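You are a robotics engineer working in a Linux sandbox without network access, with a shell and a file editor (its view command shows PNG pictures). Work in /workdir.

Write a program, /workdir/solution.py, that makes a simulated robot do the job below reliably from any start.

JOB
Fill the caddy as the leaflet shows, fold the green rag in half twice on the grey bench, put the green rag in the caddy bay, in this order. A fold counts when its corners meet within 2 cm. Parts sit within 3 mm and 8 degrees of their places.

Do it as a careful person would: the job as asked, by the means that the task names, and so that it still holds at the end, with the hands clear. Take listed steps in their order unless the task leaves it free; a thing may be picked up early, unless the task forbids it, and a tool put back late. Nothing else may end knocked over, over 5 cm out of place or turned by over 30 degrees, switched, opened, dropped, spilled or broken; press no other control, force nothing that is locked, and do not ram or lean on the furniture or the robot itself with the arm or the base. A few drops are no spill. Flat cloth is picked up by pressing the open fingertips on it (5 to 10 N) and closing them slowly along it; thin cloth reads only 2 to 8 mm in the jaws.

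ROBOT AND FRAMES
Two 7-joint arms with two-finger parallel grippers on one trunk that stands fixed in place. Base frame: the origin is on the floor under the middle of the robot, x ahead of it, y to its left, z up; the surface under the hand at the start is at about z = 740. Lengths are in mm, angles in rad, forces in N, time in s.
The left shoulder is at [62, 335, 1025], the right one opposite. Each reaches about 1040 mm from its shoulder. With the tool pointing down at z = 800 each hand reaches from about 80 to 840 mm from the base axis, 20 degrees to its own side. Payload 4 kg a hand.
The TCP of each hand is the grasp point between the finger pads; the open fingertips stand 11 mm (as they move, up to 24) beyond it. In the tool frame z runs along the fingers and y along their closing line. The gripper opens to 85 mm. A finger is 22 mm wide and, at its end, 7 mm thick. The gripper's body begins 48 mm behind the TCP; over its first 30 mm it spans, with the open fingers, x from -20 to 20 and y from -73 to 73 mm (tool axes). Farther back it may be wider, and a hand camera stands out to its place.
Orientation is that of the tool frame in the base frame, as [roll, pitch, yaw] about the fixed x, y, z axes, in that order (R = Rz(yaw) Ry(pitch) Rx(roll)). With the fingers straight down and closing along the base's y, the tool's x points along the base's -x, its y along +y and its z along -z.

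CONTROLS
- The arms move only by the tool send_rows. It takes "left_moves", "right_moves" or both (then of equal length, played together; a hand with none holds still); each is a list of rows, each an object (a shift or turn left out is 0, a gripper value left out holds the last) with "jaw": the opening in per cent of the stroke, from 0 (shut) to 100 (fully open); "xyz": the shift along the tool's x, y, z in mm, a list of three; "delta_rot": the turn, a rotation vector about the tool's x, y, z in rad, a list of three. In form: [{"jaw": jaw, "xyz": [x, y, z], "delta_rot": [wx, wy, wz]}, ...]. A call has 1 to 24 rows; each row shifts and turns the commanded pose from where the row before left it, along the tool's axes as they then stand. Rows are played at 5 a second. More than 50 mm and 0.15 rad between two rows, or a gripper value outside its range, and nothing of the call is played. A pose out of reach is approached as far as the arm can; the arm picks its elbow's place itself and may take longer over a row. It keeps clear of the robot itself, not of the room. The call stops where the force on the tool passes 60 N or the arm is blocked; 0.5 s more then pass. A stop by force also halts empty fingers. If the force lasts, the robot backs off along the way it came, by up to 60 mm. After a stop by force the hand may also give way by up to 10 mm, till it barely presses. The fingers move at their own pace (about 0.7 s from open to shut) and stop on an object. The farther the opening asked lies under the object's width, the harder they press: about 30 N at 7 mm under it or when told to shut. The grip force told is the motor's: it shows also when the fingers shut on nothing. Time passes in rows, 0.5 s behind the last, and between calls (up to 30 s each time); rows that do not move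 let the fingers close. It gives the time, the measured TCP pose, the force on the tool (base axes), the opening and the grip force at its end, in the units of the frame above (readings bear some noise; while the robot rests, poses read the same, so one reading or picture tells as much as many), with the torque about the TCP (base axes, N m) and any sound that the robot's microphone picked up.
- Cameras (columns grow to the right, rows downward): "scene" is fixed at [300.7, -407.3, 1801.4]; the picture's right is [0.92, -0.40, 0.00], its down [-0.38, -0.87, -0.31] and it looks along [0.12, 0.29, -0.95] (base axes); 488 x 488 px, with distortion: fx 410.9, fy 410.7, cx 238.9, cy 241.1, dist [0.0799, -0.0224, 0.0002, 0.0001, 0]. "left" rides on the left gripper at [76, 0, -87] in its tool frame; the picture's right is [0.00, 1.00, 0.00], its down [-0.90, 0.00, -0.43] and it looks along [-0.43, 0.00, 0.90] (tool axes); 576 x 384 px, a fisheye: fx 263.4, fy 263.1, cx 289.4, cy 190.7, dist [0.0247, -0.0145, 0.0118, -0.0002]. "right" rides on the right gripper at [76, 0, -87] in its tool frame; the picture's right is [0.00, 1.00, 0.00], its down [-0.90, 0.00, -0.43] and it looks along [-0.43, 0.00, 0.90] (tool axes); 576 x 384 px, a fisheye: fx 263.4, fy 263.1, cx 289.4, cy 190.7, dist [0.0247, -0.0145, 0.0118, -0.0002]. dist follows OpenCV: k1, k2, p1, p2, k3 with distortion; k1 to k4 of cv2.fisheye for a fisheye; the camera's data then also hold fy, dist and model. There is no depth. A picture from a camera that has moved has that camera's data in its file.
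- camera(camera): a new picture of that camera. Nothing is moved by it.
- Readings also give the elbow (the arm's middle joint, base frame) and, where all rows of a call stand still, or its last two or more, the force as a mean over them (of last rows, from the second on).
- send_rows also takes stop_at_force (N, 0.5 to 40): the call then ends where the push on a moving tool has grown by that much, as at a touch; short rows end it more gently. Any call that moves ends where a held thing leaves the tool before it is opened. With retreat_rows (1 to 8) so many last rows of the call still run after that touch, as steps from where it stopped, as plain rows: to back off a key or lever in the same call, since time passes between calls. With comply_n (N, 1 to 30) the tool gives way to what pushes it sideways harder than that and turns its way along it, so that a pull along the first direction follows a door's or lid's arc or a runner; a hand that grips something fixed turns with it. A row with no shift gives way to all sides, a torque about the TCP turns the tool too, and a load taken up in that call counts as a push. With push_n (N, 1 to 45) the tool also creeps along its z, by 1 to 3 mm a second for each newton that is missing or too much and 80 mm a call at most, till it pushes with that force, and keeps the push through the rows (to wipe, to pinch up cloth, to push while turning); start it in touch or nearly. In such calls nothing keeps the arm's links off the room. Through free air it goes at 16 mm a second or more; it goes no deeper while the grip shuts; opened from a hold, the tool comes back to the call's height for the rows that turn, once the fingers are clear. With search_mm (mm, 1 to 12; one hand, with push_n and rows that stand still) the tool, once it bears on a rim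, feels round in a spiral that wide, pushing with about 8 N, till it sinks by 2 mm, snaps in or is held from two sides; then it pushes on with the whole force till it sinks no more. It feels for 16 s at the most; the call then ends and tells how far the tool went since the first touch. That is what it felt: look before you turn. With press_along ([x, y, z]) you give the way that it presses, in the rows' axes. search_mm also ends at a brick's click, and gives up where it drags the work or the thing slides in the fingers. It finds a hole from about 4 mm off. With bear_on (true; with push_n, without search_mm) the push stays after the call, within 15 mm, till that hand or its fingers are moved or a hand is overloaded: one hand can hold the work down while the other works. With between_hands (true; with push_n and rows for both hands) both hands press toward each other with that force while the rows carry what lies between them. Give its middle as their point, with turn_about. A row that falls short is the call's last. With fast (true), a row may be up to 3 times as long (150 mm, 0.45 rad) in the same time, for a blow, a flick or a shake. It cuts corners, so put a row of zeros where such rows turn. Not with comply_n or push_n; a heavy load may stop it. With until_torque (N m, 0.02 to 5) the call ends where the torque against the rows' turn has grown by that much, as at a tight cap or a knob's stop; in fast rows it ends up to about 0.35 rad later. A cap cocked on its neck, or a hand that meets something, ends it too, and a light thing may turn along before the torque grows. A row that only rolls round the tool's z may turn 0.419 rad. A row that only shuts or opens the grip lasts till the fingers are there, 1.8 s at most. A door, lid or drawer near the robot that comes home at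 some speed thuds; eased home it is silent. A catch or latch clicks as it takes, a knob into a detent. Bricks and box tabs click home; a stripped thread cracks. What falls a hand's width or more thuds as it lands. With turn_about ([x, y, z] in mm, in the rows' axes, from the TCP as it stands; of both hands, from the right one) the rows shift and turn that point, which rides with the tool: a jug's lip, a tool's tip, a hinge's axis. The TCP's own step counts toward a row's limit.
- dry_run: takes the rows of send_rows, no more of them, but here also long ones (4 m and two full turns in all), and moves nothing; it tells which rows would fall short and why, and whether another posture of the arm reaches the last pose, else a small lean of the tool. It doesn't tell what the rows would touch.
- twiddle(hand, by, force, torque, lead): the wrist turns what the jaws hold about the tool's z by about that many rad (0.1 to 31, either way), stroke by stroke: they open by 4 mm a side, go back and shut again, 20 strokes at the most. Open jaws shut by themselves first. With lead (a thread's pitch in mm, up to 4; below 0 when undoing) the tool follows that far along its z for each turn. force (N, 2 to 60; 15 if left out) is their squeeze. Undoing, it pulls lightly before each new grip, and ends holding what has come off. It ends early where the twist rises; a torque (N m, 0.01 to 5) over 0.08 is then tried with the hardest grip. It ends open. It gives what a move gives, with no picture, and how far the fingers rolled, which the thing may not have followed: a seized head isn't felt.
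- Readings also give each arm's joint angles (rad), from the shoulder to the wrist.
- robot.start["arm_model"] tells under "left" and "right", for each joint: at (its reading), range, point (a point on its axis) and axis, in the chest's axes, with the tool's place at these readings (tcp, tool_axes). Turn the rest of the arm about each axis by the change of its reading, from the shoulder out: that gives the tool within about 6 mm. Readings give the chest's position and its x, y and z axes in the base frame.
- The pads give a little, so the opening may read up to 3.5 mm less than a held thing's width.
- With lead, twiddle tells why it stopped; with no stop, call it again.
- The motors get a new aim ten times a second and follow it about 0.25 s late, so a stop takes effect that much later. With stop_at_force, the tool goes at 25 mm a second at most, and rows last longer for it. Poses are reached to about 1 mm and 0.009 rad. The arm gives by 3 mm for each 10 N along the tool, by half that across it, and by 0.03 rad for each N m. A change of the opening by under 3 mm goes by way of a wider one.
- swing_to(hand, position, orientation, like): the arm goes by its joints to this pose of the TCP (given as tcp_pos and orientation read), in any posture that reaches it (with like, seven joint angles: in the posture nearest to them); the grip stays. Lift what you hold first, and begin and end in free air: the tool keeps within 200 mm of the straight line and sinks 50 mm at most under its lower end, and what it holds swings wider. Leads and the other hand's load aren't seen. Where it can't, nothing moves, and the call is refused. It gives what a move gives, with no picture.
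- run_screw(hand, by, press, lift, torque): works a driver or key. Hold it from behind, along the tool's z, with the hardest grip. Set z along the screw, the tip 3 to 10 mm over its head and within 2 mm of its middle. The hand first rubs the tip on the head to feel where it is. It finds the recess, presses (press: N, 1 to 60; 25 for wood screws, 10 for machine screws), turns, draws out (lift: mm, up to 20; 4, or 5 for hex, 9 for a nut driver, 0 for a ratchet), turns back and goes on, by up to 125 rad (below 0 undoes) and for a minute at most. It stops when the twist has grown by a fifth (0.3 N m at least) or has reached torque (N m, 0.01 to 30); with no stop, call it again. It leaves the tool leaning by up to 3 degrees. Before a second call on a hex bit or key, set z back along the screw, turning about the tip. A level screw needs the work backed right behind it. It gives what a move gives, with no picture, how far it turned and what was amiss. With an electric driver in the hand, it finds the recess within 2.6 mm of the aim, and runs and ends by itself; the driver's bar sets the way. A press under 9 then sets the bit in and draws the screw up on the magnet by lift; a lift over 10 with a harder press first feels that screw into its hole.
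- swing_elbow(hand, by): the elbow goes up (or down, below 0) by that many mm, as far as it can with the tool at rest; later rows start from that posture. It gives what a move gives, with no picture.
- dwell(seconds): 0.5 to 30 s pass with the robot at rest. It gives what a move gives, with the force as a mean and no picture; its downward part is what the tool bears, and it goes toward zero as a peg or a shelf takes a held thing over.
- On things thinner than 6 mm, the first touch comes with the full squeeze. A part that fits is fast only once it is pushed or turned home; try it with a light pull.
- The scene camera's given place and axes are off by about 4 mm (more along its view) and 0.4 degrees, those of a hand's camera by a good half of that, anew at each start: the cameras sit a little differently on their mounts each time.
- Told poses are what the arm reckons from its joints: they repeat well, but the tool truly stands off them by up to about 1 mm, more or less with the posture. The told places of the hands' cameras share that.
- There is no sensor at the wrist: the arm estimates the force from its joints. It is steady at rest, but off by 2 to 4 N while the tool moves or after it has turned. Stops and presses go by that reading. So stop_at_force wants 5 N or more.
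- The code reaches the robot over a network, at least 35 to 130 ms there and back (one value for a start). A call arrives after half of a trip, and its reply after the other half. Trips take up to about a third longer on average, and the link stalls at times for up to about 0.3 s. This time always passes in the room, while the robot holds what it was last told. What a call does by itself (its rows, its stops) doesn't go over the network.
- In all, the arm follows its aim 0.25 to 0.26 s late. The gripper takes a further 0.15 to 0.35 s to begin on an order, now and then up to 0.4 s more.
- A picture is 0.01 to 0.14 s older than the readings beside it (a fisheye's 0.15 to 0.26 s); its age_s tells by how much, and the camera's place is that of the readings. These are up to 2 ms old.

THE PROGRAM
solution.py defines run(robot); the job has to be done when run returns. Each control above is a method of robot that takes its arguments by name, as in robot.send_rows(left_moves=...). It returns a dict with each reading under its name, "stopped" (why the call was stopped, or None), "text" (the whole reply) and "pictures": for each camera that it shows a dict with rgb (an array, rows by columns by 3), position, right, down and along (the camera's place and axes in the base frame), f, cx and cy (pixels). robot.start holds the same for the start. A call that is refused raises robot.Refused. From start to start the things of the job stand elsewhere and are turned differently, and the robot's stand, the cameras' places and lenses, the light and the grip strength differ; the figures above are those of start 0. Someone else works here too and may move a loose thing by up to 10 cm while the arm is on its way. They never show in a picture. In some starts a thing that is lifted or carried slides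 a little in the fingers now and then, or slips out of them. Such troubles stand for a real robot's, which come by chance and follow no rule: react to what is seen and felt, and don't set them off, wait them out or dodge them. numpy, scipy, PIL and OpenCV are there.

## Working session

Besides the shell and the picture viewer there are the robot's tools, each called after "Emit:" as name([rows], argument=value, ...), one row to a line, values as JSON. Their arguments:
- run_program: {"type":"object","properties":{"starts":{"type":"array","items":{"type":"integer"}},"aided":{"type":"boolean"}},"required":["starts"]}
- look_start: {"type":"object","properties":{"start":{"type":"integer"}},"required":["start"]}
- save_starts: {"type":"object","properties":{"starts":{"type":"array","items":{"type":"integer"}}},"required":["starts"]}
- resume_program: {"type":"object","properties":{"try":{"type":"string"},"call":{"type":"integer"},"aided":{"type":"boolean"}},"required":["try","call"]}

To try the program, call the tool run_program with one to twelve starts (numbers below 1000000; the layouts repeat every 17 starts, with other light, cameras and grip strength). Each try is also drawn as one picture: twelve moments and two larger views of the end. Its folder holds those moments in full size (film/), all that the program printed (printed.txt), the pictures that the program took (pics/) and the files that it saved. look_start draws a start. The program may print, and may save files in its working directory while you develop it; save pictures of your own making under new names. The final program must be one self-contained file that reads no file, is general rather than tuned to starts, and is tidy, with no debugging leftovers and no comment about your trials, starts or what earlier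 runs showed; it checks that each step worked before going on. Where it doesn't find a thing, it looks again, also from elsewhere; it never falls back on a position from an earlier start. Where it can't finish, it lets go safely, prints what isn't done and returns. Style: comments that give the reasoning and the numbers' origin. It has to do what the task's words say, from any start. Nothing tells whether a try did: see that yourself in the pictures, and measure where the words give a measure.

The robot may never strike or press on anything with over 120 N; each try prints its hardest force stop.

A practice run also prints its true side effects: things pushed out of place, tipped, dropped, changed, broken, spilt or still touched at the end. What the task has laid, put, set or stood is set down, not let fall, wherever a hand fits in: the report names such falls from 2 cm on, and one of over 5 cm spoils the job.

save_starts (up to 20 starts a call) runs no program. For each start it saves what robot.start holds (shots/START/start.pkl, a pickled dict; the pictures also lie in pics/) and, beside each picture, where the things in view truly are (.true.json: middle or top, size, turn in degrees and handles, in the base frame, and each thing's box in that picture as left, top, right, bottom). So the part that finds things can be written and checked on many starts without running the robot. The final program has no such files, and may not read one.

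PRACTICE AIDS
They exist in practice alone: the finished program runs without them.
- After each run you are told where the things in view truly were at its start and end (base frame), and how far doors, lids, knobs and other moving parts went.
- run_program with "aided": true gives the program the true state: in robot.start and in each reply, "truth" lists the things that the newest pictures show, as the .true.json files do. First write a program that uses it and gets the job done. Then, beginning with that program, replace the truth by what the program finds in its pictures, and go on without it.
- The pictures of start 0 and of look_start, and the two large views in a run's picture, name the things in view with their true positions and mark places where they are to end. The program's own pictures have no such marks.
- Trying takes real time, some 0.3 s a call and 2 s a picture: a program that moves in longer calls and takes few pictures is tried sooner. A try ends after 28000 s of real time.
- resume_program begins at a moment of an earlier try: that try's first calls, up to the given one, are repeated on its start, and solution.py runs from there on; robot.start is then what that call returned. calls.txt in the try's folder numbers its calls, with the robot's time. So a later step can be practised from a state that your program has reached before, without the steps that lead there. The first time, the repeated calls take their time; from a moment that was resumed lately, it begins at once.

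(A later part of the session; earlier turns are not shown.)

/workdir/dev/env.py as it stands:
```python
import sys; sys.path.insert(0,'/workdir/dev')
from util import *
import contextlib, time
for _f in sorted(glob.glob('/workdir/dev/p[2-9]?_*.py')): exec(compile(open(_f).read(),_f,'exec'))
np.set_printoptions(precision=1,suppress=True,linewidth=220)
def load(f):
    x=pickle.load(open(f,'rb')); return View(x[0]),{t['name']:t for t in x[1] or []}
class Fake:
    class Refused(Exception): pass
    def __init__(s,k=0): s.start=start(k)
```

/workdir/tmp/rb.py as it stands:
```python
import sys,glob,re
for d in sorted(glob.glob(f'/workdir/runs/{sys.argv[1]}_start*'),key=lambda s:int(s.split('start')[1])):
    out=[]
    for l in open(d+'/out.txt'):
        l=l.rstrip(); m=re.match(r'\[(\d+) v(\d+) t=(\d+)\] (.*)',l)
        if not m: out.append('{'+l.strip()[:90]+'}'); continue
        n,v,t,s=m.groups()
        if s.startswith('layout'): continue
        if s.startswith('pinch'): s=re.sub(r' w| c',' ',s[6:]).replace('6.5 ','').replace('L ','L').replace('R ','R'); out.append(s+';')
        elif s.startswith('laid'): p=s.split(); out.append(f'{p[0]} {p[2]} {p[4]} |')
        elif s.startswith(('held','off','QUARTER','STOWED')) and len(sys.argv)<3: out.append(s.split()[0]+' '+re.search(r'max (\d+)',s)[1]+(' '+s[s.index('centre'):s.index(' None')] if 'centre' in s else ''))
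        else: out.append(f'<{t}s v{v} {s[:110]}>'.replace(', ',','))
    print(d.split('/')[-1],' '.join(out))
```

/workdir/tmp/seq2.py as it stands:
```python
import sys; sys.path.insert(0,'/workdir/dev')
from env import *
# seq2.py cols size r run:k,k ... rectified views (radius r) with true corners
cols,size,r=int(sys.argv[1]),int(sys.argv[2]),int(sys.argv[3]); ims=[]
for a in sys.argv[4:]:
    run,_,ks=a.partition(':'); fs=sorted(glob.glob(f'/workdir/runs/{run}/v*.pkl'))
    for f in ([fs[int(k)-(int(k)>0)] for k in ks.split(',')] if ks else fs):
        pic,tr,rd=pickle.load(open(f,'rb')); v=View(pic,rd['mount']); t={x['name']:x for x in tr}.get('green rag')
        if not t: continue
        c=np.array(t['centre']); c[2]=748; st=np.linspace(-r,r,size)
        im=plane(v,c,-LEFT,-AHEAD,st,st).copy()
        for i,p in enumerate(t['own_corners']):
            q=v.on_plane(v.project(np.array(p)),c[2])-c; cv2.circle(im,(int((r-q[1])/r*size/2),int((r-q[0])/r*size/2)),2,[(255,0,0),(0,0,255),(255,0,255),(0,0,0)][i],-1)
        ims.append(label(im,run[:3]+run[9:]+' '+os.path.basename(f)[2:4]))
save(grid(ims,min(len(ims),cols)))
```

Emit:
run_program(starts=[0,1,3,5,6,7,8,10,11,12,13,14], aided=true)

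```text
start 0: the program ran to its end; ended at 600 s after 255 calls; force stops 0; side effects: none; picture: runs/054_start0/film.png
truly, at the start (base frame, mm): paint caddy middle [492.0, -81.0, 757.0], turned -95.0 degrees; orange dropper bottle middle [410.0, -421.0, 787.0], turned -20.0 degrees; brown dropper bottle middle [363.0, -315.0, 779.0], turned 171.0 degrees; grey dropper bottle middle [343.0, -450.0, 779.0], turned -26.0 degrees; yellow pigment jar middle [598.0, -497.0, 761.0], turned -53.0 degrees; white rinsing cup middle [408.0, -501.0, 772.0], turned 14.0 degrees; red stippling brush middle [460.0, -385.0, 818.0], turned -90.0 degrees; green rag middle [520.0, 229.0, 759.0], its own corners [[514.0, 293.0, 763.0], [443.0, 257.0, 745.0], [611.0, 113.0, 741.0], [623.0, 260.0, 741.0]], 35% lying open; grey bench top [725.0, -20.0, 740.0], turned -90.0 degrees; caddy bay top [487.0, -143.0, 746.0], turned -95.0 degrees; bottle board middle [465.0, -385.0, 753.0], turned -90.0 degrees; paint caddy leaflet middle [811.0, -142.0, 873.0], turned -83.0 degrees
truly, at the end (base frame, mm): paint caddy middle [492.0, -81.0, 757.0], turned -95.0 degrees; orange dropper bottle middle [410.0, -421.0, 787.0], turned -20.0 degrees; brown dropper bottle middle [363.0, -315.0, 779.0], turned 171.0 degrees; grey dropper bottle middle [343.0, -450.0, 779.0], turned -26.0 degrees; yellow pigment jar middle [598.0, -497.0, 761.0], turned -53.0 degrees; white rinsing cup middle [408.0, -501.0, 772.0], turned 14.0 degrees; red stippling brush middle [460.0, -385.0, 818.0], turned -90.0 degrees; green rag middle [565.0, 311.0, 747.0], its own corners [[611.0, 175.0, 741.0], [485.0, 171.0, 741.0], [408.0, 422.0, 746.0], [608.0, 454.0, 743.0]], 62% lying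 open; grey bench top [725.0, -20.0, 740.0], turned -90.0 degrees; caddy bay top [487.0, -143.0, 746.0], turned -95.0 degrees; orange t-shirt middle [922.0, 478.0, 784.0], its own corners (two of the hem, then the upper outer ends) [[828.0, 470.0, 743.0], [932.0, 497.0, 742.0], [841.0, 349.0, 752.0], [853.0, 538.0, 741.0]], the middle of its top edge [1032.0, 446.0, 745.0], 12% lying open; rusty roadside barrier middle [655.0, 813.0, 752.0], turned -86.0 degrees; paint caddy leaflet middle [811.0, -142.0, 873.0], turned -83.0 degrees; orange pigment tin middle [775.0, 843.0, 749.0], turned -100.0 degrees

start 1: the program ran to its end; ended at 676 s after 297 calls; force stops 0; side effects: none; picture: runs/054_start1/film.png
truly, at the start (base frame, mm): paint caddy middle [553.0, -85.0, 757.0], turned 72.0 degrees; orange dropper bottle middle [379.0, -378.0, 779.0], turned -81.0 degrees; brown dropper bottle middle [452.0, -418.0, 787.0], turned -132.0 degrees; grey dropper bottle middle [611.0, -415.0, 779.0], turned 62.0 degrees; yellow pigment jar middle [672.0, -418.0, 761.0], turned -35.0 degrees; white rinsing cup middle [604.0, -330.0, 768.0], turned 23.0 degrees; red stippling brush middle [487.0, -417.0, 818.0], turned -97.0 degrees; green rag middle [531.0, 202.0, 760.0], its own corners [[538.0, 252.0, 741.0], [454.0, 192.0, 741.0], [600.0, 253.0, 761.0], [632.0, 218.0, 741.0]], 21% lying open; grey bench top [775.0, -70.0, 740.0], turned -90.0 degrees; caddy bay top [572.0, -26.0, 746.0], turned 72.0 degrees; bottle board middle [492.0, -418.0, 753.0], turned -97.0 degrees; paint caddy leaflet middle [873.0, -187.0, 873.0], turned -80.0 degrees
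truly, at the end (base frame, mm): paint caddy middle [553.0, -85.0, 757.0], turned 72.0 degrees; orange dropper bottle middle [379.0, -378.0, 779.0], turned -81.0 degrees; brown dropper bottle middle [452.0, -418.0, 787.0], turned -132.0 degrees; grey dropper bottle middle [611.0, -415.0, 779.0], turned 62.0 degrees; yellow pigment jar middle [672.0, -418.0, 761.0], turned -35.0 degrees; white rinsing cup middle [604.0, -330.0, 768.0], turned 23.0 degrees; red stippling brush middle [487.0, -417.0, 818.0], turned -97.0 degrees; green rag middle [633.0, 410.0, 752.0], its own corners [[467.0, 457.0, 764.0], [593.0, 448.0, 773.0], [672.0, 238.0, 747.0], [608.0, 417.0, 748.0]], 30% lying open; grey bench top [775.0, -70.0, 740.0], turned -90.0 degrees; caddy bay top [572.0, -26.0, 746.0], turned 72.0 degrees; orange t-shirt middle [972.0, 428.0, 784.0], its own corners (two of the hem, then the upper outer ends) [[878.0, 419.0, 743.0], [982.0, 447.0, 742.0], [891.0, 299.0, 752.0], [903.0, 487.0, 741.0]], the middle of its top edge [1082.0, 395.0, 745.0], 12% lying open; rusty roadside barrier middle [705.0, 763.0, 752.0], turned -86.0 degrees; orange pigment tin middle [825.0, 792.0, 749.0], turned -100.0 degrees

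start 3: the program ran to its end; ended at 593 s after 260 calls; force stops 0; side effects: none; picture: runs/054_start3/film.png
truly, at the start (base frame, mm): paint caddy middle [438.0, -218.0, 757.0], turned 102.0 degrees; orange dropper bottle middle [605.0, -649.0, 779.0], turned -97.0 degrees; brown dropper bottle middle [558.0, -640.0, 779.0], turned 130.0 degrees; grey dropper bottle middle [295.0, -559.0, 779.0], turned -57.0 degrees; yellow pigment jar middle [430.0, -565.0, 769.0], turned -8.0 degrees; white rinsing cup middle [289.0, -496.0, 768.0], turned 7.0 degrees; red stippling brush middle [438.0, -521.0, 818.0], turned -87.0 degrees; green rag middle [492.0, 45.0, 761.0], its own corners [[470.0, 107.0, 741.0], [407.0, 51.0, 743.0], [452.0, 25.0, 779.0], [575.0, 111.0, 741.0]], 24% lying open; grey bench top [675.0, -170.0, 740.0], turned -90.0 degrees; caddy bay top [425.0, -158.0, 746.0], turned 102.0 degrees; bottle board middle [443.0, -521.0, 753.0], turned -87.0 degrees; paint caddy leaflet middle [762.0, -254.0, 873.0], turned -90.0 degrees
truly, at the end (base frame, mm): paint caddy middle [438.0, -218.0, 757.0], turned 102.0 degrees; orange dropper bottle middle [605.0, -649.0, 779.0], turned -97.0 degrees; brown dropper bottle middle [558.0, -640.0, 779.0], turned 130.0 degrees; grey dropper bottle middle [295.0, -559.0, 779.0], turned -57.0 degrees; yellow pigment jar middle [430.0, -565.0, 769.0], turned -8.0 degrees; white rinsing cup middle [289.0, -496.0, 768.0], turned 7.0 degrees; red stippling brush middle [438.0, -521.0, 818.0], turned -87.0 degrees; green rag middle [377.0, 327.0, 742.0], its own corners [[426.0, 479.0, 744.0], [415.0, 196.0, 743.0], [459.0, 175.0, 747.0], [444.0, 450.0, 741.0]], 55% lying open; grey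 bench top [675.0, -170.0, 740.0], turned -90.0 degrees; caddy bay top [425.0, -158.0, 746.0], turned 102.0 degrees; paint caddy leaflet middle [762.0, -254.0, 873.0], turned -90.0 degrees; bottle board middle [443.0, -521.0, 753.0], turned -87.0 degrees

start 5: the program ran to its end; ended at 584 s after 256 calls; force stops 0; side effects: none; picture: runs/054_start5/film.png
truly, at the start (base frame, mm): paint caddy middle [495.0, -194.0, 757.0], turned 78.0 degrees; orange dropper bottle middle [393.0, -491.0, 779.0], turned -88.0 degrees; brown dropper bottle middle [427.0, -538.0, 779.0], turned -67.0 degrees; grey dropper bottle middle [628.0, -422.0, 779.0], turned 55.0 degrees; yellow pigment jar middle [418.0, -622.0, 761.0], turned 23.0 degrees; white rinsing cup middle [444.0, -706.0, 768.0], turned 161.0 degrees; red stippling brush middle [572.0, -613.0, 818.0], turned -90.0 degrees; green rag middle [534.0, 106.0, 768.0], its own corners [[560.0, 150.0, 744.0], [464.0, 121.0, 741.0], [493.0, 109.0, 788.0], [656.0, 127.0, 741.0]], 21% lying open; caddy bay top [508.0, -134.0, 746.0], turned 78.0 degrees; bottle board middle [577.0, -613.0, 753.0], turned -90.0 degrees
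truly, at the end (base frame, mm): paint caddy middle [495.0, -194.0, 757.0], turned 78.0 degrees; orange dropper bottle middle [393.0, -491.0, 779.0], turned -88.0 degrees; brown dropper bottle middle [427.0, -538.0, 779.0], turned -67.0 degrees; grey dropper bottle middle [628.0, -422.0, 779.0], turned 55.0 degrees; yellow pigment jar middle [418.0, -622.0, 761.0], turned 23.0 degrees; white rinsing cup middle [444.0, -706.0, 768.0], turned 161.0 degrees; red stippling brush middle [572.0, -613.0, 818.0], turned -90.0 degrees; green rag middle [601.0, 193.0, 761.0], its own corners [[434.0, 234.0, 744.0], [596.0, 227.0, 743.0], [627.0, 195.0, 741.0], [656.0, 255.0, 741.0]], 22% lying open; grey bench top [775.0, -170.0, 740.0], turned -90.0 degrees; caddy bay top [508.0, -134.0, 746.0], turned 78.0 degrees; paint caddy leaflet middle [813.0, -254.0, 873.0], turned -79.0 degrees

start 6: the program ran to its end; ended at 585 s after 242 calls; force stops 0; side effects: none; picture: runs/054_start6/film.png
truly, at the start (base frame, mm): paint caddy middle [551.0, -118.0, 757.0], turned -97.0 degrees; orange dropper bottle middle [419.0, -465.0, 779.0], turned 145.0 degrees; brown dropper bottle middle [411.0, -411.0, 779.0], turned 22.0 degrees; grey dropper bottle middle [506.0, -519.0, 787.0], turned -104.0 degrees; yellow pigment jar middle [585.0, -365.0, 769.0], turned 100.0 degrees; white rinsing cup middle [637.0, -498.0, 768.0], turned -93.0 degrees; red stippling brush middle [519.0, -432.0, 818.0], turned -94.0 degrees; green rag middle [518.0, 212.0, 764.0], its own corners [[528.0, 263.0, 741.0], [433.0, 227.0, 743.0], [498.0, 241.0, 809.0], [627.0, 235.0, 741.0]], 24% lying open; grey bench top [775.0, -70.0, 740.0], turned -90.0 degrees; caddy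 bay top [543.0, -180.0, 746.0], turned -97.0 degrees; bottle board middle [524.0, -432.0, 753.0], turned -94.0 degrees; paint caddy leaflet middle [847.0, -185.0, 873.0], turned -100.0 degrees
truly, at the end (base frame, mm): paint caddy middle [551.0, -118.0, 757.0], turned -97.0 degrees; orange dropper bottle middle [419.0, -465.0, 779.0], turned 145.0 degrees; brown dropper bottle middle [411.0, -411.0, 779.0], turned 22.0 degrees; grey dropper bottle middle [506.0, -519.0, 787.0], turned -104.0 degrees; yellow pigment jar middle [585.0, -365.0, 769.0], turned 100.0 degrees; white rinsing cup middle [637.0, -498.0, 768.0], turned -93.0 degrees; red stippling brush middle [519.0, -432.0, 818.0], turned -94.0 degrees; green rag middle [634.0, 322.0, 751.0], its own corners [[534.0, 409.0, 741.0], [587.0, 411.0, 750.0], [549.0, 322.0, 741.0], [643.0, 161.0, 776.0]], 40% lying open; grey bench top [775.0, -70.0, 740.0], turned -90.0 degrees; caddy bay top [543.0, -180.0, 746.0], turned -97.0 degrees; orange t-shirt middle [972.0, 428.0, 784.0], its own corners (two of the hem, then the upper outer ends) [[878.0, 420.0, 743.0], [982.0, 447.0, 742.0], [891.0, 299.0, 752.0], [903.0, 488.0, 741.0]], the middle of its top edge [1082.0, 396.0, 745.0], 12% lying open; rusty roadside barrier middle [705.0, 763.0, 752.0], turned -86.0 degrees; paint caddy leaflet middle [847.0, -185.0, 873.0], turned -100.0 degrees; orange pigment tin middle [825.0, 793.0, 749.0], turned -100.0 degrees

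start 7: the program ran to its end; ended at 670 s after 276 calls; force stops 0; side effects: none; picture: runs/054_start7/film.png
truly, at the start (base frame, mm): paint caddy middle [503.0, -161.0, 757.0], turned 74.0 degrees; orange dropper bottle middle [356.0, -534.0, 779.0], turned 50.0 degrees; brown dropper bottle middle [344.0, -604.0, 779.0], turned 17.0 degrees; grey dropper bottle middle [403.0, -435.0, 779.0], turned -105.0 degrees; yellow pigment jar middle [446.0, -609.0, 761.0], turned 75.0 degrees; white rinsing cup middle [340.0, -421.0, 768.0], turned -22.0 degrees; red stippling brush middle [507.0, -474.0, 818.0], turned -86.0 degrees; green rag middle [503.0, 131.0, 761.0], its own corners [[513.0, 172.0, 741.0], [409.0, 126.0, 749.0], [466.0, 164.0, 791.0], [602.0, 200.0, 742.0]], 22% lying open; grey bench top [725.0, -120.0, 740.0], turned -90.0 degrees; caddy bay top [520.0, -102.0, 746.0], turned 74.0 degrees; bottle board middle [512.0, -474.0, 753.0], turned -86.0 degrees
truly, at the end (base frame, mm): paint caddy middle [503.0, -161.0, 757.0], turned 74.0 degrees; orange dropper bottle middle [356.0, -534.0, 779.0], turned 50.0 degrees; brown dropper bottle middle [344.0, -604.0, 779.0], turned 17.0 degrees; grey dropper bottle middle [403.0, -435.0, 779.0], turned -105.0 degrees; yellow pigment jar middle [446.0, -609.0, 761.0], turned 75.0 degrees; white rinsing cup middle [340.0, -421.0, 768.0], turned -22.0 degrees; red stippling brush middle [507.0, -474.0, 818.0], turned -86.0 degrees; green rag middle [511.0, -99.0, 752.0], its own corners [[423.0, -158.0, 761.0], [434.0, -124.0, 747.0], [432.0, -105.0, 752.0], [422.0, -122.0, 754.0]], 27% lying open; grey bench top [725.0, -120.0, 740.0], turned -90.0 degrees; caddy bay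 top [520.0, -102.0, 746.0], turned 74.0 degrees; bottle board middle [512.0, -474.0, 753.0], turned -86.0 degrees

start 8: the program ran to its end; ended at 597 s after 253 calls; force stops 0; side effects: none; picture: runs/054_start8/film.png
truly, at the start (base frame, mm): paint caddy middle [525.0, -154.0, 757.0], turned 66.0 degrees; orange dropper bottle middle [616.0, -393.0, 779.0], turned -40.0 degrees; brown dropper bottle middle [591.0, -543.0, 779.0], turned -94.0 degrees; grey dropper bottle middle [652.0, -538.0, 779.0], turned 79.0 degrees; yellow pigment jar middle [547.0, -405.0, 769.0], turned -11.0 degrees; white rinsing cup middle [428.0, -530.0, 774.0], turned 101.0 degrees; red stippling brush middle [500.0, -488.0, 818.0], turned -90.0 degrees; green rag middle [505.0, 169.0, 763.0], its own corners [[521.0, 202.0, 741.0], [424.0, 175.0, 741.0], [454.0, 184.0, 781.0], [628.0, 207.0, 741.0]], 20% lying open; grey bench top [775.0, -120.0, 740.0], turned -90.0 degrees; caddy bay top [550.0, -97.0, 746.0], turned 66.0 degrees; bottle board middle [505.0, -488.0, 753.0], turned -90.0 degrees; paint caddy leaflet middle [852.0, -236.0, 873.0], turned -95.0 degrees
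truly, at the end (base frame, mm): paint caddy middle [525.0, -154.0, 757.0], turned 66.0 degrees; orange dropper bottle middle [616.0, -393.0, 779.0], turned -40.0 degrees; brown dropper bottle middle [591.0, -543.0, 779.0], turned -94.0 degrees; grey dropper bottle middle [652.0, -538.0, 779.0], turned 79.0 degrees; yellow pigment jar middle [547.0, -405.0, 769.0], turned -11.0 degrees; white rinsing cup middle [428.0, -530.0, 774.0], turned 101.0 degrees; red stippling brush middle [500.0, -488.0, 818.0], turned -90.0 degrees; green rag middle [577.0, 274.0, 742.0], its own corners [[662.0, 419.0, 743.0], [459.0, 402.0, 757.0], [436.0, 129.0, 741.0], [653.0, 129.0, 743.0]], 87% lying open; grey bench top [775.0, -120.0, 740.0], turned -90.0 degrees; caddy bay top [550.0, -97.0, 746.0], turned 66.0 degrees; orange t-shirt middle [972.0, 378.0, 784.0], its own corners (two of the hem, then the upper outer ends) [[878.0, 370.0, 743.0], [982.0, 397.0, 742.0], [891.0, 249.0, 752.0], [903.0, 438.0, 741.0]], the middle of its top edge [1082.0, 346.0, 745.0], 12% lying open; rusty roadside barrier middle [705.0, 713.0, 752.0], turned -86.0 degrees; orange pigment tin middle [825.0, 743.0, 749.0], turned -100.0 degrees; paint caddy leaflet middle [852.0, -236.0, 873.0], turned -95.0 degrees

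start 10: the program ran to its end; ended at 617 s after 267 calls; force stops 0; side effects: none; picture: runs/054_start10/film.png
truly, at the start (base frame, mm): paint caddy middle [469.0, -215.0, 757.0], turned -79.0 degrees; orange dropper bottle middle [382.0, -634.0, 787.0], turned -115.0 degrees; brown dropper bottle middle [538.0, -566.0, 779.0], turned 158.0 degrees; grey dropper bottle middle [296.0, -470.0, 779.0], turned 39.0 degrees; yellow pigment jar middle [440.0, -551.0, 769.0], turned 130.0 degrees; white rinsing cup middle [345.0, -707.0, 772.0], turned -6.0 degrees; red stippling brush middle [416.0, -593.0, 818.0], turned -93.0 degrees; green rag middle [450.0, 39.0, 764.0], its own corners [[456.0, 72.0, 741.0], [363.0, 25.0, 741.0], [389.0, 52.0, 790.0], [538.0, 79.0, 741.0]], 19% lying open; grey bench top [675.0, -220.0, 740.0], turned -90.0 degrees; caddy bay top [481.0, -276.0, 746.0], turned -79.0 degrees; bottle board middle [421.0, -593.0, 753.0], turned -93.0 degrees; paint caddy leaflet middle [762.0, -331.0, 873.0], turned -86.0 degrees
truly, at the end (base frame, mm): paint caddy middle [469.0, -215.0, 757.0], turned -79.0 degrees; orange dropper bottle middle [382.0, -634.0, 787.0], turned -115.0 degrees; brown dropper bottle middle [538.0, -566.0, 779.0], turned 158.0 degrees; grey dropper bottle middle [296.0, -470.0, 779.0], turned 39.0 degrees; yellow pigment jar middle [440.0, -551.0, 769.0], turned 130.0 degrees; white rinsing cup middle [345.0, -707.0, 772.0], turned -6.0 degrees; red stippling brush middle [416.0, -593.0, 818.0], turned -93.0 degrees; green rag middle [375.0, 315.0, 747.0], its own corners [[427.0, 207.0, 742.0], [441.0, 248.0, 747.0], [413.0, 220.0, 745.0], [448.0, 428.0, 721.0]], 33% lying open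; grey bench top [675.0, -220.0, 740.0], turned -90.0 degrees; caddy bay top [481.0, -276.0, 746.0], turned -79.0 degrees; paint caddy leaflet middle [762.0, -331.0, 873.0], turned -86.0 degrees; bottle board middle [421.0, -593.0, 753.0], turned -93.0 degrees

start 11: the program ran to its end; ended at 633 s after 269 calls; force stops 0; side effects: none; picture: runs/054_start11/film.png
truly, at the start (base frame, mm): paint caddy middle [535.0, -97.0, 757.0], turned -99.0 degrees; orange dropper bottle middle [681.0, -437.0, 779.0], turned 11.0 degrees; brown dropper bottle middle [653.0, -518.0, 779.0], turned 106.0 degrees; grey dropper bottle middle [386.0, -511.0, 779.0], turned 7.0 degrees; yellow pigment jar middle [423.0, -411.0, 761.0], turned 65.0 degrees; white rinsing cup middle [413.0, -589.0, 768.0], turned 54.0 degrees; red stippling brush middle [537.0, -488.0, 818.0], turned -87.0 degrees; green rag middle [552.0, 155.0, 762.0], its own corners [[527.0, 211.0, 759.0], [487.0, 166.0, 741.0], [561.0, 141.0, 794.0], [658.0, 171.0, 741.0]], 24% lying open; grey bench top [775.0, -120.0, 740.0], turned -90.0 degrees; caddy bay top [525.0, -158.0, 746.0], turned -99.0 degrees; bottle board middle [542.0, -488.0, 753.0], turned -87.0 degrees
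truly, at the end (base frame, mm): paint caddy middle [535.0, -97.0, 757.0], turned -99.0 degrees; orange dropper bottle middle [681.0, -437.0, 779.0], turned 11.0 degrees; brown dropper bottle middle [653.0, -518.0, 779.0], turned 106.0 degrees; grey dropper bottle middle [386.0, -511.0, 779.0], turned 7.0 degrees; yellow pigment jar middle [423.0, -411.0, 761.0], turned 65.0 degrees; white rinsing cup middle [413.0, -589.0, 768.0], turned 54.0 degrees; red stippling brush middle [537.0, -488.0, 818.0], turned -87.0 degrees; green rag middle [578.0, 285.0, 744.0], its own corners [[488.0, 134.0, 741.0], [438.0, 351.0, 745.0], [670.0, 459.0, 745.0], [722.0, 192.0, 783.0]], 88% lying open; grey bench top [775.0, -120.0, 740.0], turned -90.0 degrees; caddy bay top [525.0, -158.0, 746.0], turned -99.0 degrees; orange t-shirt middle [972.0, 378.0, 784.0], its own corners (two of the hem, then the upper outer ends) [[878.0, 370.0, 743.0], [982.0, 397.0, 742.0], [891.0, 249.0, 752.0], [903.0, 438.0, 741.0]], the middle of its top edge [1082.0, 346.0, 745.0], 12% lying open; rusty roadside barrier middle [705.0, 713.0, 752.0], turned -86.0 degrees; orange pigment tin middle [825.0, 743.0, 749.0], turned -100.0 degrees

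start 12: the program ran to its end; ended at 619 s after 250 calls; force stops 0; side effects: none; picture: runs/054_start12/film.png
truly, at the start (base frame, mm): paint caddy middle [489.0, -94.0, 757.0], turned 72.0 degrees; orange dropper bottle middle [444.0, -558.0, 779.0], turned -46.0 degrees; brown dropper bottle middle [427.0, -359.0, 787.0], turned 166.0 degrees; grey dropper bottle middle [579.0, -421.0, 752.0], turned -98.0 degrees; yellow pigment jar middle [354.0, -342.0, 761.0], turned -113.0 degrees; white rinsing cup middle [654.0, -600.0, 768.0], turned 24.0 degrees; red stippling brush middle [469.0, -410.0, 818.0], turned -94.0 degrees; green rag middle [503.0, 232.0, 765.0], its own corners [[511.0, 268.0, 762.0], [406.0, 253.0, 744.0], [456.0, 277.0, 788.0], [608.0, 265.0, 741.0]], 21% lying open; grey bench top [725.0, -70.0, 740.0], turned -90.0 degrees; caddy bay top [508.0, -35.0, 746.0], turned 72.0 degrees; bottle board middle [474.0, -410.0, 753.0], turned -94.0 degrees; paint caddy leaflet middle [779.0, -157.0, 873.0], turned -92.0 degrees
truly, at the end (base frame, mm): paint caddy middle [489.0, -94.0, 757.0], turned 72.0 degrees; orange dropper bottle middle [444.0, -558.0, 779.0], turned -46.0 degrees; brown dropper bottle middle [427.0, -359.0, 787.0], turned 166.0 degrees; grey dropper bottle middle [579.0, -421.0, 752.0], turned -98.0 degrees; yellow pigment jar middle [354.0, -342.0, 761.0], turned -113.0 degrees; white rinsing cup middle [654.0, -600.0, 768.0], turned 24.0 degrees; red stippling brush middle [469.0, -410.0, 818.0], turned -94.0 degrees; green rag middle [425.0, 413.0, 742.0], its own corners [[479.0, 562.0, 743.0], [462.0, 280.0, 754.0], [498.0, 257.0, 741.0], [516.0, 550.0, 748.0]], 56% lying open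; grey bench top [725.0, -70.0, 740.0], turned -90.0 degrees; caddy bay top [508.0, -35.0, 746.0], turned 72.0 degrees; bottle board middle [474.0, -410.0, 753.0], turned -94.0 degrees; paint caddy leaflet middle [779.0, -157.0, 873.0], turned -92.0 degrees

start 13: the program ran to its end; ended at 681 s after 301 calls; force stops 0; side effects: none; picture: runs/054_start13/film.png
truly, at the start (base frame, mm): paint caddy middle [386.0, -133.0, 757.0], turned 111.0 degrees; orange dropper bottle middle [480.0, -621.0, 779.0], turned -28.0 degrees; brown dropper bottle middle [489.0, -397.0, 779.0], turned -45.0 degrees; grey dropper bottle middle [247.0, -416.0, 779.0], turned -87.0 degrees; yellow pigment jar middle [370.0, -505.0, 769.0], turned -92.0 degrees; white rinsing cup middle [522.0, -494.0, 768.0], turned 79.0 degrees; red stippling brush middle [350.0, -447.0, 818.0], turned -94.0 degrees; green rag middle [415.0, 176.0, 764.0], its own corners [[432.0, 210.0, 741.0], [338.0, 187.0, 741.0], [344.0, 195.0, 778.0], [511.0, 211.0, 741.0]], 19% lying open; grey bench top [625.0, -70.0, 740.0], turned -90.0 degrees; caddy bay top [364.0, -74.0, 746.0], turned 111.0 degrees; bottle board middle [355.0, -448.0, 753.0], turned -94.0 degrees; paint caddy leaflet middle [710.0, -179.0, 873.0], turned -76.0 degrees
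truly, at the end (base frame, mm): paint caddy middle [386.0, -133.0, 757.0], turned 111.0 degrees; orange dropper bottle middle [480.0, -621.0, 779.0], turned -28.0 degrees; brown dropper bottle middle [489.0, -397.0, 779.0], turned -45.0 degrees; grey dropper bottle middle [247.0, -416.0, 779.0], turned -87.0 degrees; yellow pigment jar middle [370.0, -505.0, 769.0], turned -92.0 degrees; white rinsing cup middle [522.0, -494.0, 768.0], turned 79.0 degrees; red stippling brush middle [350.0, -447.0, 818.0], turned -94.0 degrees; green rag middle [566.0, 267.0, 747.0], its own corners [[593.0, 77.0, 751.0], [568.0, 252.0, 741.0], [564.0, 475.0, 743.0], [446.0, 267.0, 741.0]], 44% lying open; grey bench top [625.0, -70.0, 740.0], turned -90.0 degrees; caddy bay top [364.0, -74.0, 746.0], turned 111.0 degrees; bottle board middle [355.0, -448.0, 753.0], turned -94.0 degrees; paint caddy leaflet middle [710.0, -179.0, 873.0], turned -76.0 degrees

start 14: the program ran to its end; ended at 589 s after 258 calls; force stops 0; side effects: none; picture: runs/054_start14/film.png
truly, at the start (base frame, mm): paint caddy middle [512.0, -195.0, 757.0], turned -91.0 degrees; orange dropper bottle middle [613.0, -446.0, 779.0], turned 31.0 degrees; brown dropper bottle middle [634.0, -731.0, 779.0], turned 31.0 degrees; grey dropper bottle middle [658.0, -603.0, 779.0], turned -88.0 degrees; yellow pigment jar middle [422.0, -461.0, 761.0], turned -178.0 degrees; white rinsing cup middle [502.0, -713.0, 768.0], turned -146.0 degrees; red stippling brush middle [510.0, -535.0, 818.0], turned -90.0 degrees; green rag middle [501.0, 127.0, 763.0], its own corners [[530.0, 158.0, 741.0], [412.0, 128.0, 741.0], [480.0, 184.0, 763.0], [598.0, 123.0, 741.0]], 21% lying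 open; grey bench top [775.0, -170.0, 740.0], turned -90.0 degrees; caddy bay top [511.0, -257.0, 746.0], turned -91.0 degrees; bottle board middle [515.0, -535.0, 753.0], turned -90.0 degrees
truly, at the end (base frame, mm): paint caddy middle [512.0, -195.0, 757.0], turned -91.0 degrees; orange dropper bottle middle [613.0, -446.0, 779.0], turned 31.0 degrees; brown dropper bottle middle [634.0, -731.0, 779.0], turned 31.0 degrees; grey dropper bottle middle [658.0, -603.0, 779.0], turned -88.0 degrees; yellow pigment jar middle [422.0, -461.0, 761.0], turned -178.0 degrees; white rinsing cup middle [502.0, -713.0, 768.0], turned -146.0 degrees; red stippling brush middle [510.0, -535.0, 818.0], turned -90.0 degrees; green rag middle [653.0, 187.0, 750.0], its own corners [[684.0, 75.0, 741.0], [535.0, 137.0, 748.0], [669.0, 387.0, 741.0], [559.0, 152.0, 742.0]], 40% lying open; grey bench top [775.0, -170.0, 740.0], turned -90.0 degrees; caddy bay top [511.0, -257.0, 746.0], turned -91.0 degrees; orange t-shirt middle [972.0, 328.0, 784.0], its own corners (two of the hem, then the upper outer ends) [[878.0, 319.0, 743.0], [982.0, 347.0, 742.0], [891.0, 199.0, 752.0], [903.0, 387.0, 741.0]], the middle of its top edge [1082.0, 295.0, 745.0], 12% lying open; paint caddy leaflet middle [857.0, -284.0, 873.0], turned -96.0 degrees
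```

```bash
cd /workdir; sed -i "s/('held','off','QUARTER','STOWED')/('held','off','QUARTER','STOWED','stroked','unstroked')/" tmp/rb.py; python3 tmp/rb.py 054 | cut -c1-1700
```

```text
054_start0 <21s v1 OPEN> L4.4 1@47; L5.5 2@22; <94s v4 OPEN> L2.9 2@38; R2.9 0@42; laid 371 0.46 | L2.5 1@34; laid 193 0.69 | <200s v7 OPEN> L2.1 3@35; R2.1 1@35; laid 368 0.44 | L3.2 2@14; L2.1 2@92; laid 267 0.56 | L2.5 3@36 R2.5 0@85; laid 136 0.67 | <365s v11 OPEN> L2.5 0@42; R2.5 2@37; laid 374 0.42 | L3.6 1@24; L2.9 3@85; L3.6 1@87; laid 140 0.3 | <503s v14 OPEN> L3.2 2@29; R3.2 0@45; laid 333 0.44 | L2.5 3@27; laid 244 0.58 | <600s v16 TIME>
054_start1 <21s v1 OPEN> L15.2 1@40; L2.8 2@32; R3.2 0@34; laid 377 0.36 | L4.8 1@2; L2.4 1@91; laid 242 0.46 | <170s v5 OPEN> L3.6 0@41; L2.8 2@33; R3.6 0@48; laid 367 0.33 | L11.6 3@22; L3.6 1@71; L3.2 1@45; laid 141 0.28 | <351s v9 OPEN> L3.6 1@58; L3.2 0@51; R6.8 2@42; laid 362 0.25 | L11.6 3@24; L4.8 3@87; <493s v13 OPEN> L1.6 3@28; {!220 STOP stopped in row 17 (left hand): the held thing left the tool; the commanded pose } {trying again: stopped in row 17 (left hand): the held thing left the tool; the commanded p} <526s v14 OPEN> L4.0 1@71; {!245 STOP stopped in row 3 (left hand): the held thing left the tool; the commanded pose i} L2.4 0@35; R2.8 2@41; laid 319 0.34 | L3.6 1@33; L3.6 3@86; L5.2 3@35; laid 125 0.24 | <676s v17 TIME>
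054_start3 <24s v1 OPEN> L5.2 2@38; L2.4 2@36; R2.8 0@53; laid 309 0.4 | L2.4 3@18; laid 224 0.7 | L2.4 2@27 R2.4 3@23; laid 237 0.79 | L2.4 1@21 R2.0 0@27; laid 250 0.8 | L2.4 2@24 R2.4 3@30; laid 257 0.83 | L2.4 2@42 R2.4 3@42; <296s v8 FOLD1 1.6 [146,142,-35,-35]> laid 251 0.53 | <320s v9 HALF top-bottom [[-33,7],[-32,7]] z [3,11,3,10] [292.8 159.    1. ] [162,161,164]> <330s v9 OVER jut 25 2.4> held 38 off 34 unstroked 34 stroked 44 {trying again: the folded rag measures 175 by 145 mm} <362s v14 OPEN> L6.8 3@29; L2.8 3@26; R2.4 2@34; laid 356 0.38 | L2.4 1@21; laid 213 0.75 | L2.4 0@27 R2.4 1@2; laid 254 0.8 | L2.4 0@44 R2.4 1@52; <558s v19 FOLD1 1.6 [142,137,-36,-51]> laid 244 0.52 | {trying again: the first fold came out 296 by 165 mm} <593s v20 TIME>
054_start5 <21s v1 OPEN> L3.7 2@27; L7.5 0@13; <99s v4 OPEN> L2.4 2@37; <134s v6 OPEN> L2.4 2@39; {!71 ['right hand out of reach, : row 3 (row 3: the arm would meet the other arm; short by } R0.0 0@243; {!77 ['right hand out of reach, : row 1 (row 1: the arm would meet the other arm; short by } 8 R0.0 0@232; {!83 ['right hand out of reach, : row 1 (row 1: the arm would meet the other arm; short by } 9.5 R0.0 0@228; {trying again: the fingers missed the cloth} <209s v8 OPEN> L2.4 0@45; R2.4 2@31; laid 218 0.35 | <294s v11 OPEN> L4.8 3@58; L2.7 0@17; <372s v14 OPEN> L3.1 0@55; <412s v16 OPEN> L4.4 0@34; L2.4 2@38; R2.4 0@47; laid 366 0.38 | L4.8 3@21; L4.1 1@57; L3.7 1@50; {trying again: the way is blocked by the other arm} <584s v19 TIME>
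054_start6 <23s v1 OPEN> L3.1 1@35; L3.1 0@4; R1.9 2@29; laid 249 0.3 | <133s v5 OPEN> L3.6 1@60; L1.9 3@34; R1.9 1@39; laid 329 0.46 | L2.4 2@36; laid 205 0.78 | L2.4 3@24 R2.4 0@26; laid 257 0.76 | L2.4 2@23 R2.4 1@28; laid 253 0.81 | L2.4 2@44 R2.4 1@21; <380s v11 FOLD1 1.6 [145,143,-19,-32]> laid 240 0.53 | {trying again: the first fold came out 298 by 161 mm} <421s v13 OPEN> L2.4 1@85; R2.4 2@19; laid 251 0.32 | L1.9 1@5; laid 202 0.38 | L3.6 1@31 R1.2 3@74; 8 R1.6 3@57; laid 184 0.37 | <585s v16 TIME>
054_start7 <21s v1 OPEN> L4.3 2@44; L7.6 2@24; R2.4 1@33; laid 346 0.35 | L2.7 2@24; L0.8 2@93; 8 L1.6 3@109; laid 255 0.43 | <196s v5 OPEN> L5.7 1@43; L2.4 3@35; R1.6 1@37; laid 360 0.41 | L7.6 0@22; L2.4 2@103; laid 270 0.58 | <367s v9 OPEN> L2.4 3@35; R11.6 1@35; laid 375 0.42 | L2.7 2@24; L2.7 2@108; L1.9 0@56; laid 204 0.79 | L2.4 3@31 R2.4 2@25; laid 253 0.82 | L1.9 3@38 R1.9 2@46; <571s v13 FOLD1 1.5 [142,141,-32,-41]> laid 267 0.48 | <596s v14 HALF top-bottom [[0,5],[1,8]] z [1,1,4,4] [290.5 143.9   1. ] [141,141,143]> <605s v14 OVER jut 24 2.7> held 31 off 31 unstroked 31 stroked 32 QUARTER 32 <633s v18 OVER jut -7 3.5> <636s v18 BAY 136 3.2> unstroked 54 stroked 54 STOWED 54 centre [-9.1  2.4  6. ] {trying again: the folded rag measures 163 by 144 mm} <670s v21 TIME>
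054_start8 <22s v1 OPEN> L2.4 2@10; L2.4 3@41; R2.1 1@37; laid 322 0.5 | L2.4 0@25; laid 223 0.69 | L2.4 3@28 R2.4 2@23; laid 256 0.8 | {!91 STOP stopped in row 2 (left hand): the held thing left the tool; the commanded pose is} L2.1 3@55 R2.1 2@62; <224s v6 FOLD1 1.5 [130,124,-51,-53]> laid 238 0.47 | <250s v7 HALF top-bottom [[32,-35],[-2,-4]] z [1,1,1,22] [292.4 147.1   0.9] [140,150,150]> <259s v7 OVER jut 27 2.4> held 68 off 67 unstroked 67 stroked 68 QUARTER 68 <288s v11 OVER jut 6 3.5> <291s v11 BAY 136 3.1> unstroked 45 stroked 53 STOWED 53 centre [-19.2   5.4   6. ] QUARTER 53 <314s v14 END max 53 x [-24,28,-14,10] y [-10,4,-5,12] z [9,13,7,15]> <327s v15 OPEN> L2.8 1@92; {!157 STOP stopped in row 2 (right hand): the held thing left the tool; the commanded pose } R0.0 3@57; 8 R4.5 3@53; {!167 STOP stopped in row 7 (right hand): the held thing left the tool; the commanded pose } {trying again: the rag slipped} <432s v17 OPEN> L2.8 2@38; <466s v19 OPEN> L2.4 3@51; R10.5 1@35; laid 179 0.4 | L2.4 1@29; laid 158 0.71 | L2.4 0@27 R2.4 3@26; laid 264 0.81 | <597s v22 TIME>
054_start10 <19s v1 OPEN> L4.0 2@32; L1.5 3@37; {!29 STOP stopped in row 24 (left hand): the held thing left the tool; the commanded pose i} {trying again: stopped in row 24 (left hand): the held thing left the tool; the commanded p} <85s v3 OPEN> L1.5 3@47; R2.1 1@34; laid 384 0.43 | L2.5 0@23; laid 217 0.8 | L2.5 0@29 R2.5 1@40; <206s v6 FOLD1 1.5 [126,124,-23,-34]> laid 240 0.48 | <230s v7 HALF top-bottom [[-27,0],[-15,1]] z [-8,3,1,-15] [287.7 156.    0.9] [154,149,149]> <240s v7 OVER jut 38 2.9> held 26 off 26 unstroked 26 stroked 26 QUARTER 26 <268s v11 OVER jut 15 4.4> <271s v11 BAY 130 3.2> unstroked 22 stroked 27 STOWED 27 centre [-9.8 -9.1  7. ] QUARTER 27 <293s v14 END max 27 x [-7,-7,6,8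] y [6,5,6,-17] z [11,9,7,12]> <307s v15 OPEN> L1.5 2@149; {trying again: the rag is not in view} <363s v17 OPEN> L3.2 2@66; {trying again: the rag is not in view} <412s v19 OPEN> L2.1 3@34; R2.1 1@39; laid 369 0.41 | L2.5 2@22; laid 232 0.81 | {!229 STOP stopped in row 2 (left hand): the held thing left the tool; the commanded pose i} L0.0 2@39 R2.5 1@120; 8 L3.6 2@23; <552s v22 FOLD1 1.5 [124,117,-18,-121]> laid 272 0.5 | <579s v23 HALF top-bottom [[1,14],[-41,9]] z [2,7,1,3] [297.4 151.1   0.9] [141,147,154]> <588s v23 OVER jut 3 2.5> held 221 off 222 unstroked 222 stroked 222 {trying again: the folded rag measures 210 by 150 mm} <616s v27 TIME>
054_start11 <25s v1 OPEN> L4.1 1@17; L0.0 3@55; 8 L1.5 3@43; <116s v4 OPEN> L3.6 0@11; R12.7 3@29; laid 262 0.21 | L2.8 0@8; L0.0 0@68; 8 L0.0 0@67; 9.5 L0.0 0@55; {trying again: the fingers missed the cloth} <252s v7 OPEN> L5.6 2@37; R2.4 3@34; laid 307 0.45 | L0.0 0@43; 8 L2.4 0@23; laid 223 0.35 | <378s v10 OPEN> L1.5 1@27; R2.4 3@51; laid 223 0.36 | L2.4 0@30; laid 252 0.31 | <482s v13 OPEN> L4.1 3@35; L0.0 0@32; 8 L1.5 1@43; R2.0 0@24; laid 292 0.42 | L1.5 0@42; laid 172 0.76 | <633s v16 TIME>
054_start12 <22s v1 OPEN> L4.0 2@19; {!27 STOP stopped in row 2 (left hand): the held thing left the tool; the commanded pose is} L0.0 3@46; 8 L3.5 0@36; R3.2 1@41; laid 282 0.25 | L1.5 3@24; laid 205 0.67 | L2.0 0@29 R2.5 3@12; laid 252 0.73 | L2.5 1@29 R2.5 2@21; laid 262 0.78 | L2.5 0@30 R2.5 3@17; laid 246 0.83 | L2.5 0@44 R2.0 3@51; <335s v8 FOLD1 1.6 [145,141,-33,-46]> laid 245 0.49 | {trying again: the first fold came out 304 by 162 mm} <375s v10 OPEN> L1.5 3@14; R1.5 1@28; laid 383 0.43 | L2.0 0@26; laid 213 0.6 | L2.5 3@29 R2.5 2@24; laid 233 0.68 | L2.5 0@30 R2.5 1@35; laid 187 0.79 | L2.0 0@44 R2.5 1@77; <583s v15 FOLD1 1.6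 [144,122,-35,-74]> laid 261 0.51 | {trying again: the first fold came out 299 by 161 mm} <619s v16 TIME>
054_start13 <20s v1 OPEN> L7.6 2@28; L2.1 1@33; R2.1 2@29; laid 296 0.58 | {!57 STOP stopped in row 2 (left hand): the held thing left the tool; the commanded pose is} L0.0 2@38; 8 L2.3 2@16; laid 235 0.81 | L2.3 3@22 R2.3 0@29; laid 262 0.81 | L2.3 2@23 R2.3 1@27; laid 261 0.81 | L2.1 2@36 R2.1 1@50; <258s v7 FOLD1 1.6 [140,133,-28,-48]> laid 246 0.48 | <283s v8 HALF top-bottom [[-2,19],[-27,13]] z [1,3,-17,1] [303.1 148.8   0.9] [139,145,148]> <293s v8 OVER jut 30 2.3> held 27 off 35 unstroked 35 stroked 35 {trying again: the folded rag measures 158 by 153 mm} <325s v13 OPEN> L3.2 2@46; R2.3 1@56; laid 245 0.36 | L10.3 3@32 R6.0 1@89; laid 114 0.22 | <446s v17 OPEN> L6.9 3@7; L3.2 1@23; R3.9 3@44; laid 248 0.25 | <556s v21 OPEN> L2.3 2@39; R2.8 0@50; laid 335 0.43 | L2.8 3@36; L3.7 1@88; {trying again: the way is blocked by the other arm} <681s v23 TIME>
054_start14 <19s v1 OPEN> L12.0 2@33; L1.2 3@43; 8 L2.0 3@43; R2.8 1@35; laid 321 0.51 | L2.0 2@22; laid 214 0.53 | <163s v5 OPEN> L3.6 1@26; L2.4 3@39; R2.0 1@39; laid 360 0.45 | L2.4 0@26; laid 237 0.71 | L2.4 3@24 R2.4 2@22; laid 268 0.82 | L2.4 3@41 R2.4 2@44; <355s v10 FOLD1 1.6 [144,140,-36,-36]> laid 249 0.52 | {trying again: the first fold came out 303 by 163 mm} <392s v12 OPEN> L0.0 2@97; 8 L2.4 2@84; R2.8 0@48; laid 222 0.31 | L2.0 3@45; laid 136 0.33 | <520s v15 OPEN> L2.4 2@38; R3.6 0@36; laid 187 0.33 | <589s v17 TIME>
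```

```bash
cd /workdir; export OMP_NUM_THREADS=1; python3 tmp/seq2.py 6 300 190 054_start8:5,6,7,8,11,14 054_start10:5,6,7,8,11,14 054_start7:12,13,14,15,18,21 054_start13:6,7,8,9,12 054_start3:9;  grep -hE "held|QUARTER|STOWED" runs/054_start{8,10,7,13}/out.txt | cut -c1-200
```

```text
  !91 STOP stopped in row 2 (left hand): the held thing left the tool; the commanded pose is now the measured one
[111 v8 t=268] held 2.4 fixed-moved [16, -16, -10] max 68 x [17, -2, 18, -32] y [-11, 4, -19, 27] z [22, 1, 5, 3]
[119 v11 t=279] QUARTER [149.9 145.4   0.9] [147, 148, 147, 147] fixed-moved [10, -16, -1] max 68 x [22, -4, 14, -32] y [-12, 3, -20, 28] z [1, 1, 1, 3]
[131 v13 t=308] STOWED max 53 x [-24, 28, -14, 10] y [-10, 4, -5, 12] z [9, 13, 7, 15] centre [-19.2   5.4   6. ] None 0.28
[134 v14 t=314] QUARTER [152.1 145.6   0.9] [151, 150, 149, 152] fixed-moved [14, -2, -2] max 53 x [-24, 28, -14, 10] y [-10, 4, -5, 12] z [9, 13, 7, 15]
  !157 STOP stopped in row 2 (right hand): the held thing left the tool; the commanded pose is now the measured one
  !167 STOP stopped in row 7 (right hand): the held thing left the tool; the commanded pose is now the measured one
  !29 STOP stopped in row 24 (left hand): the held thing left the tool; the commanded pose is now the measured one
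trying again: stopped in row 24 (left hand): the held thing left the tool; the commanded pose is now the measured one
[106 v8 t=248] held 2.9 fixed-moved [-2, -10, -33] max 26 x [-7, -14, 12, 9] y [2, -5, -4, 8] z [31, 3, 1, 39]
[114 v11 t=259] QUARTER [158.8 144.3   0.9] [152, 154, 141, 142] fixed-moved [-4, -3, -2] max 26 x [-7, -15, 11, 10] y [1, -3, 0, 2] z [3, 3, 1, 5]
[126 v13 t=288] STOWED max 27 x [-7, -7, 6, 8] y [6, 5, 6, -17] z [11, 9, 7, 12] centre [-9.8 -9.1  7. ] None 0.27
[129 v14 t=293] QUARTER [151.4 143.5   0.9] [142, 152, 146, 148] fixed-moved [-1, 11, -4] max 27 x [-7, -7, 6, 8] y [6, 5, 6, -17] z [11, 9, 7, 12]
  !229 STOP stopped in row 2 (left hand): the held thing left the tool; the commanded pose is now the measured one
[255 v24 t=597] held 2.1 fixed-moved [3, -98, 4] max 221 x [-6, 8, -20, 16] y [-69, -28, -53, 151] z [2, 7, 20, -18]
[249 v15 t=614] held 2.4 fixed-moved [-16, 0, -18] max 31 x [23, -8, -8, -6] y [2, -2, 3, -2] z [16, 1, 4, 25]
[257 v18 t=625] QUARTER [150.3 137.9   0.9] [153, 148, 136, 145] fixed-moved [-18, 3, -8] max 32 x [23, -9, -9, -6] y [3, -1, 4, -6] z [13, 1, 4, 7]
[269 v20 t=654] STOWED max 54 x [-5, 6, 4, -6] y [-31, 3, 22, 5] z [21, 7, 12, 14] centre [-9.1  2.4  6. ] None 0.27
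  !57 STOP stopped in row 2 (left hand): the held thing left the tool; the commanded pose is now the measured one
[134 v9 t=301] held 2.3 fixed-moved [10, 2, -18] max 27 x [6, 4, -14, 5] y [-8, 10, -10, 7] z [1, 5, 35, 6]
```

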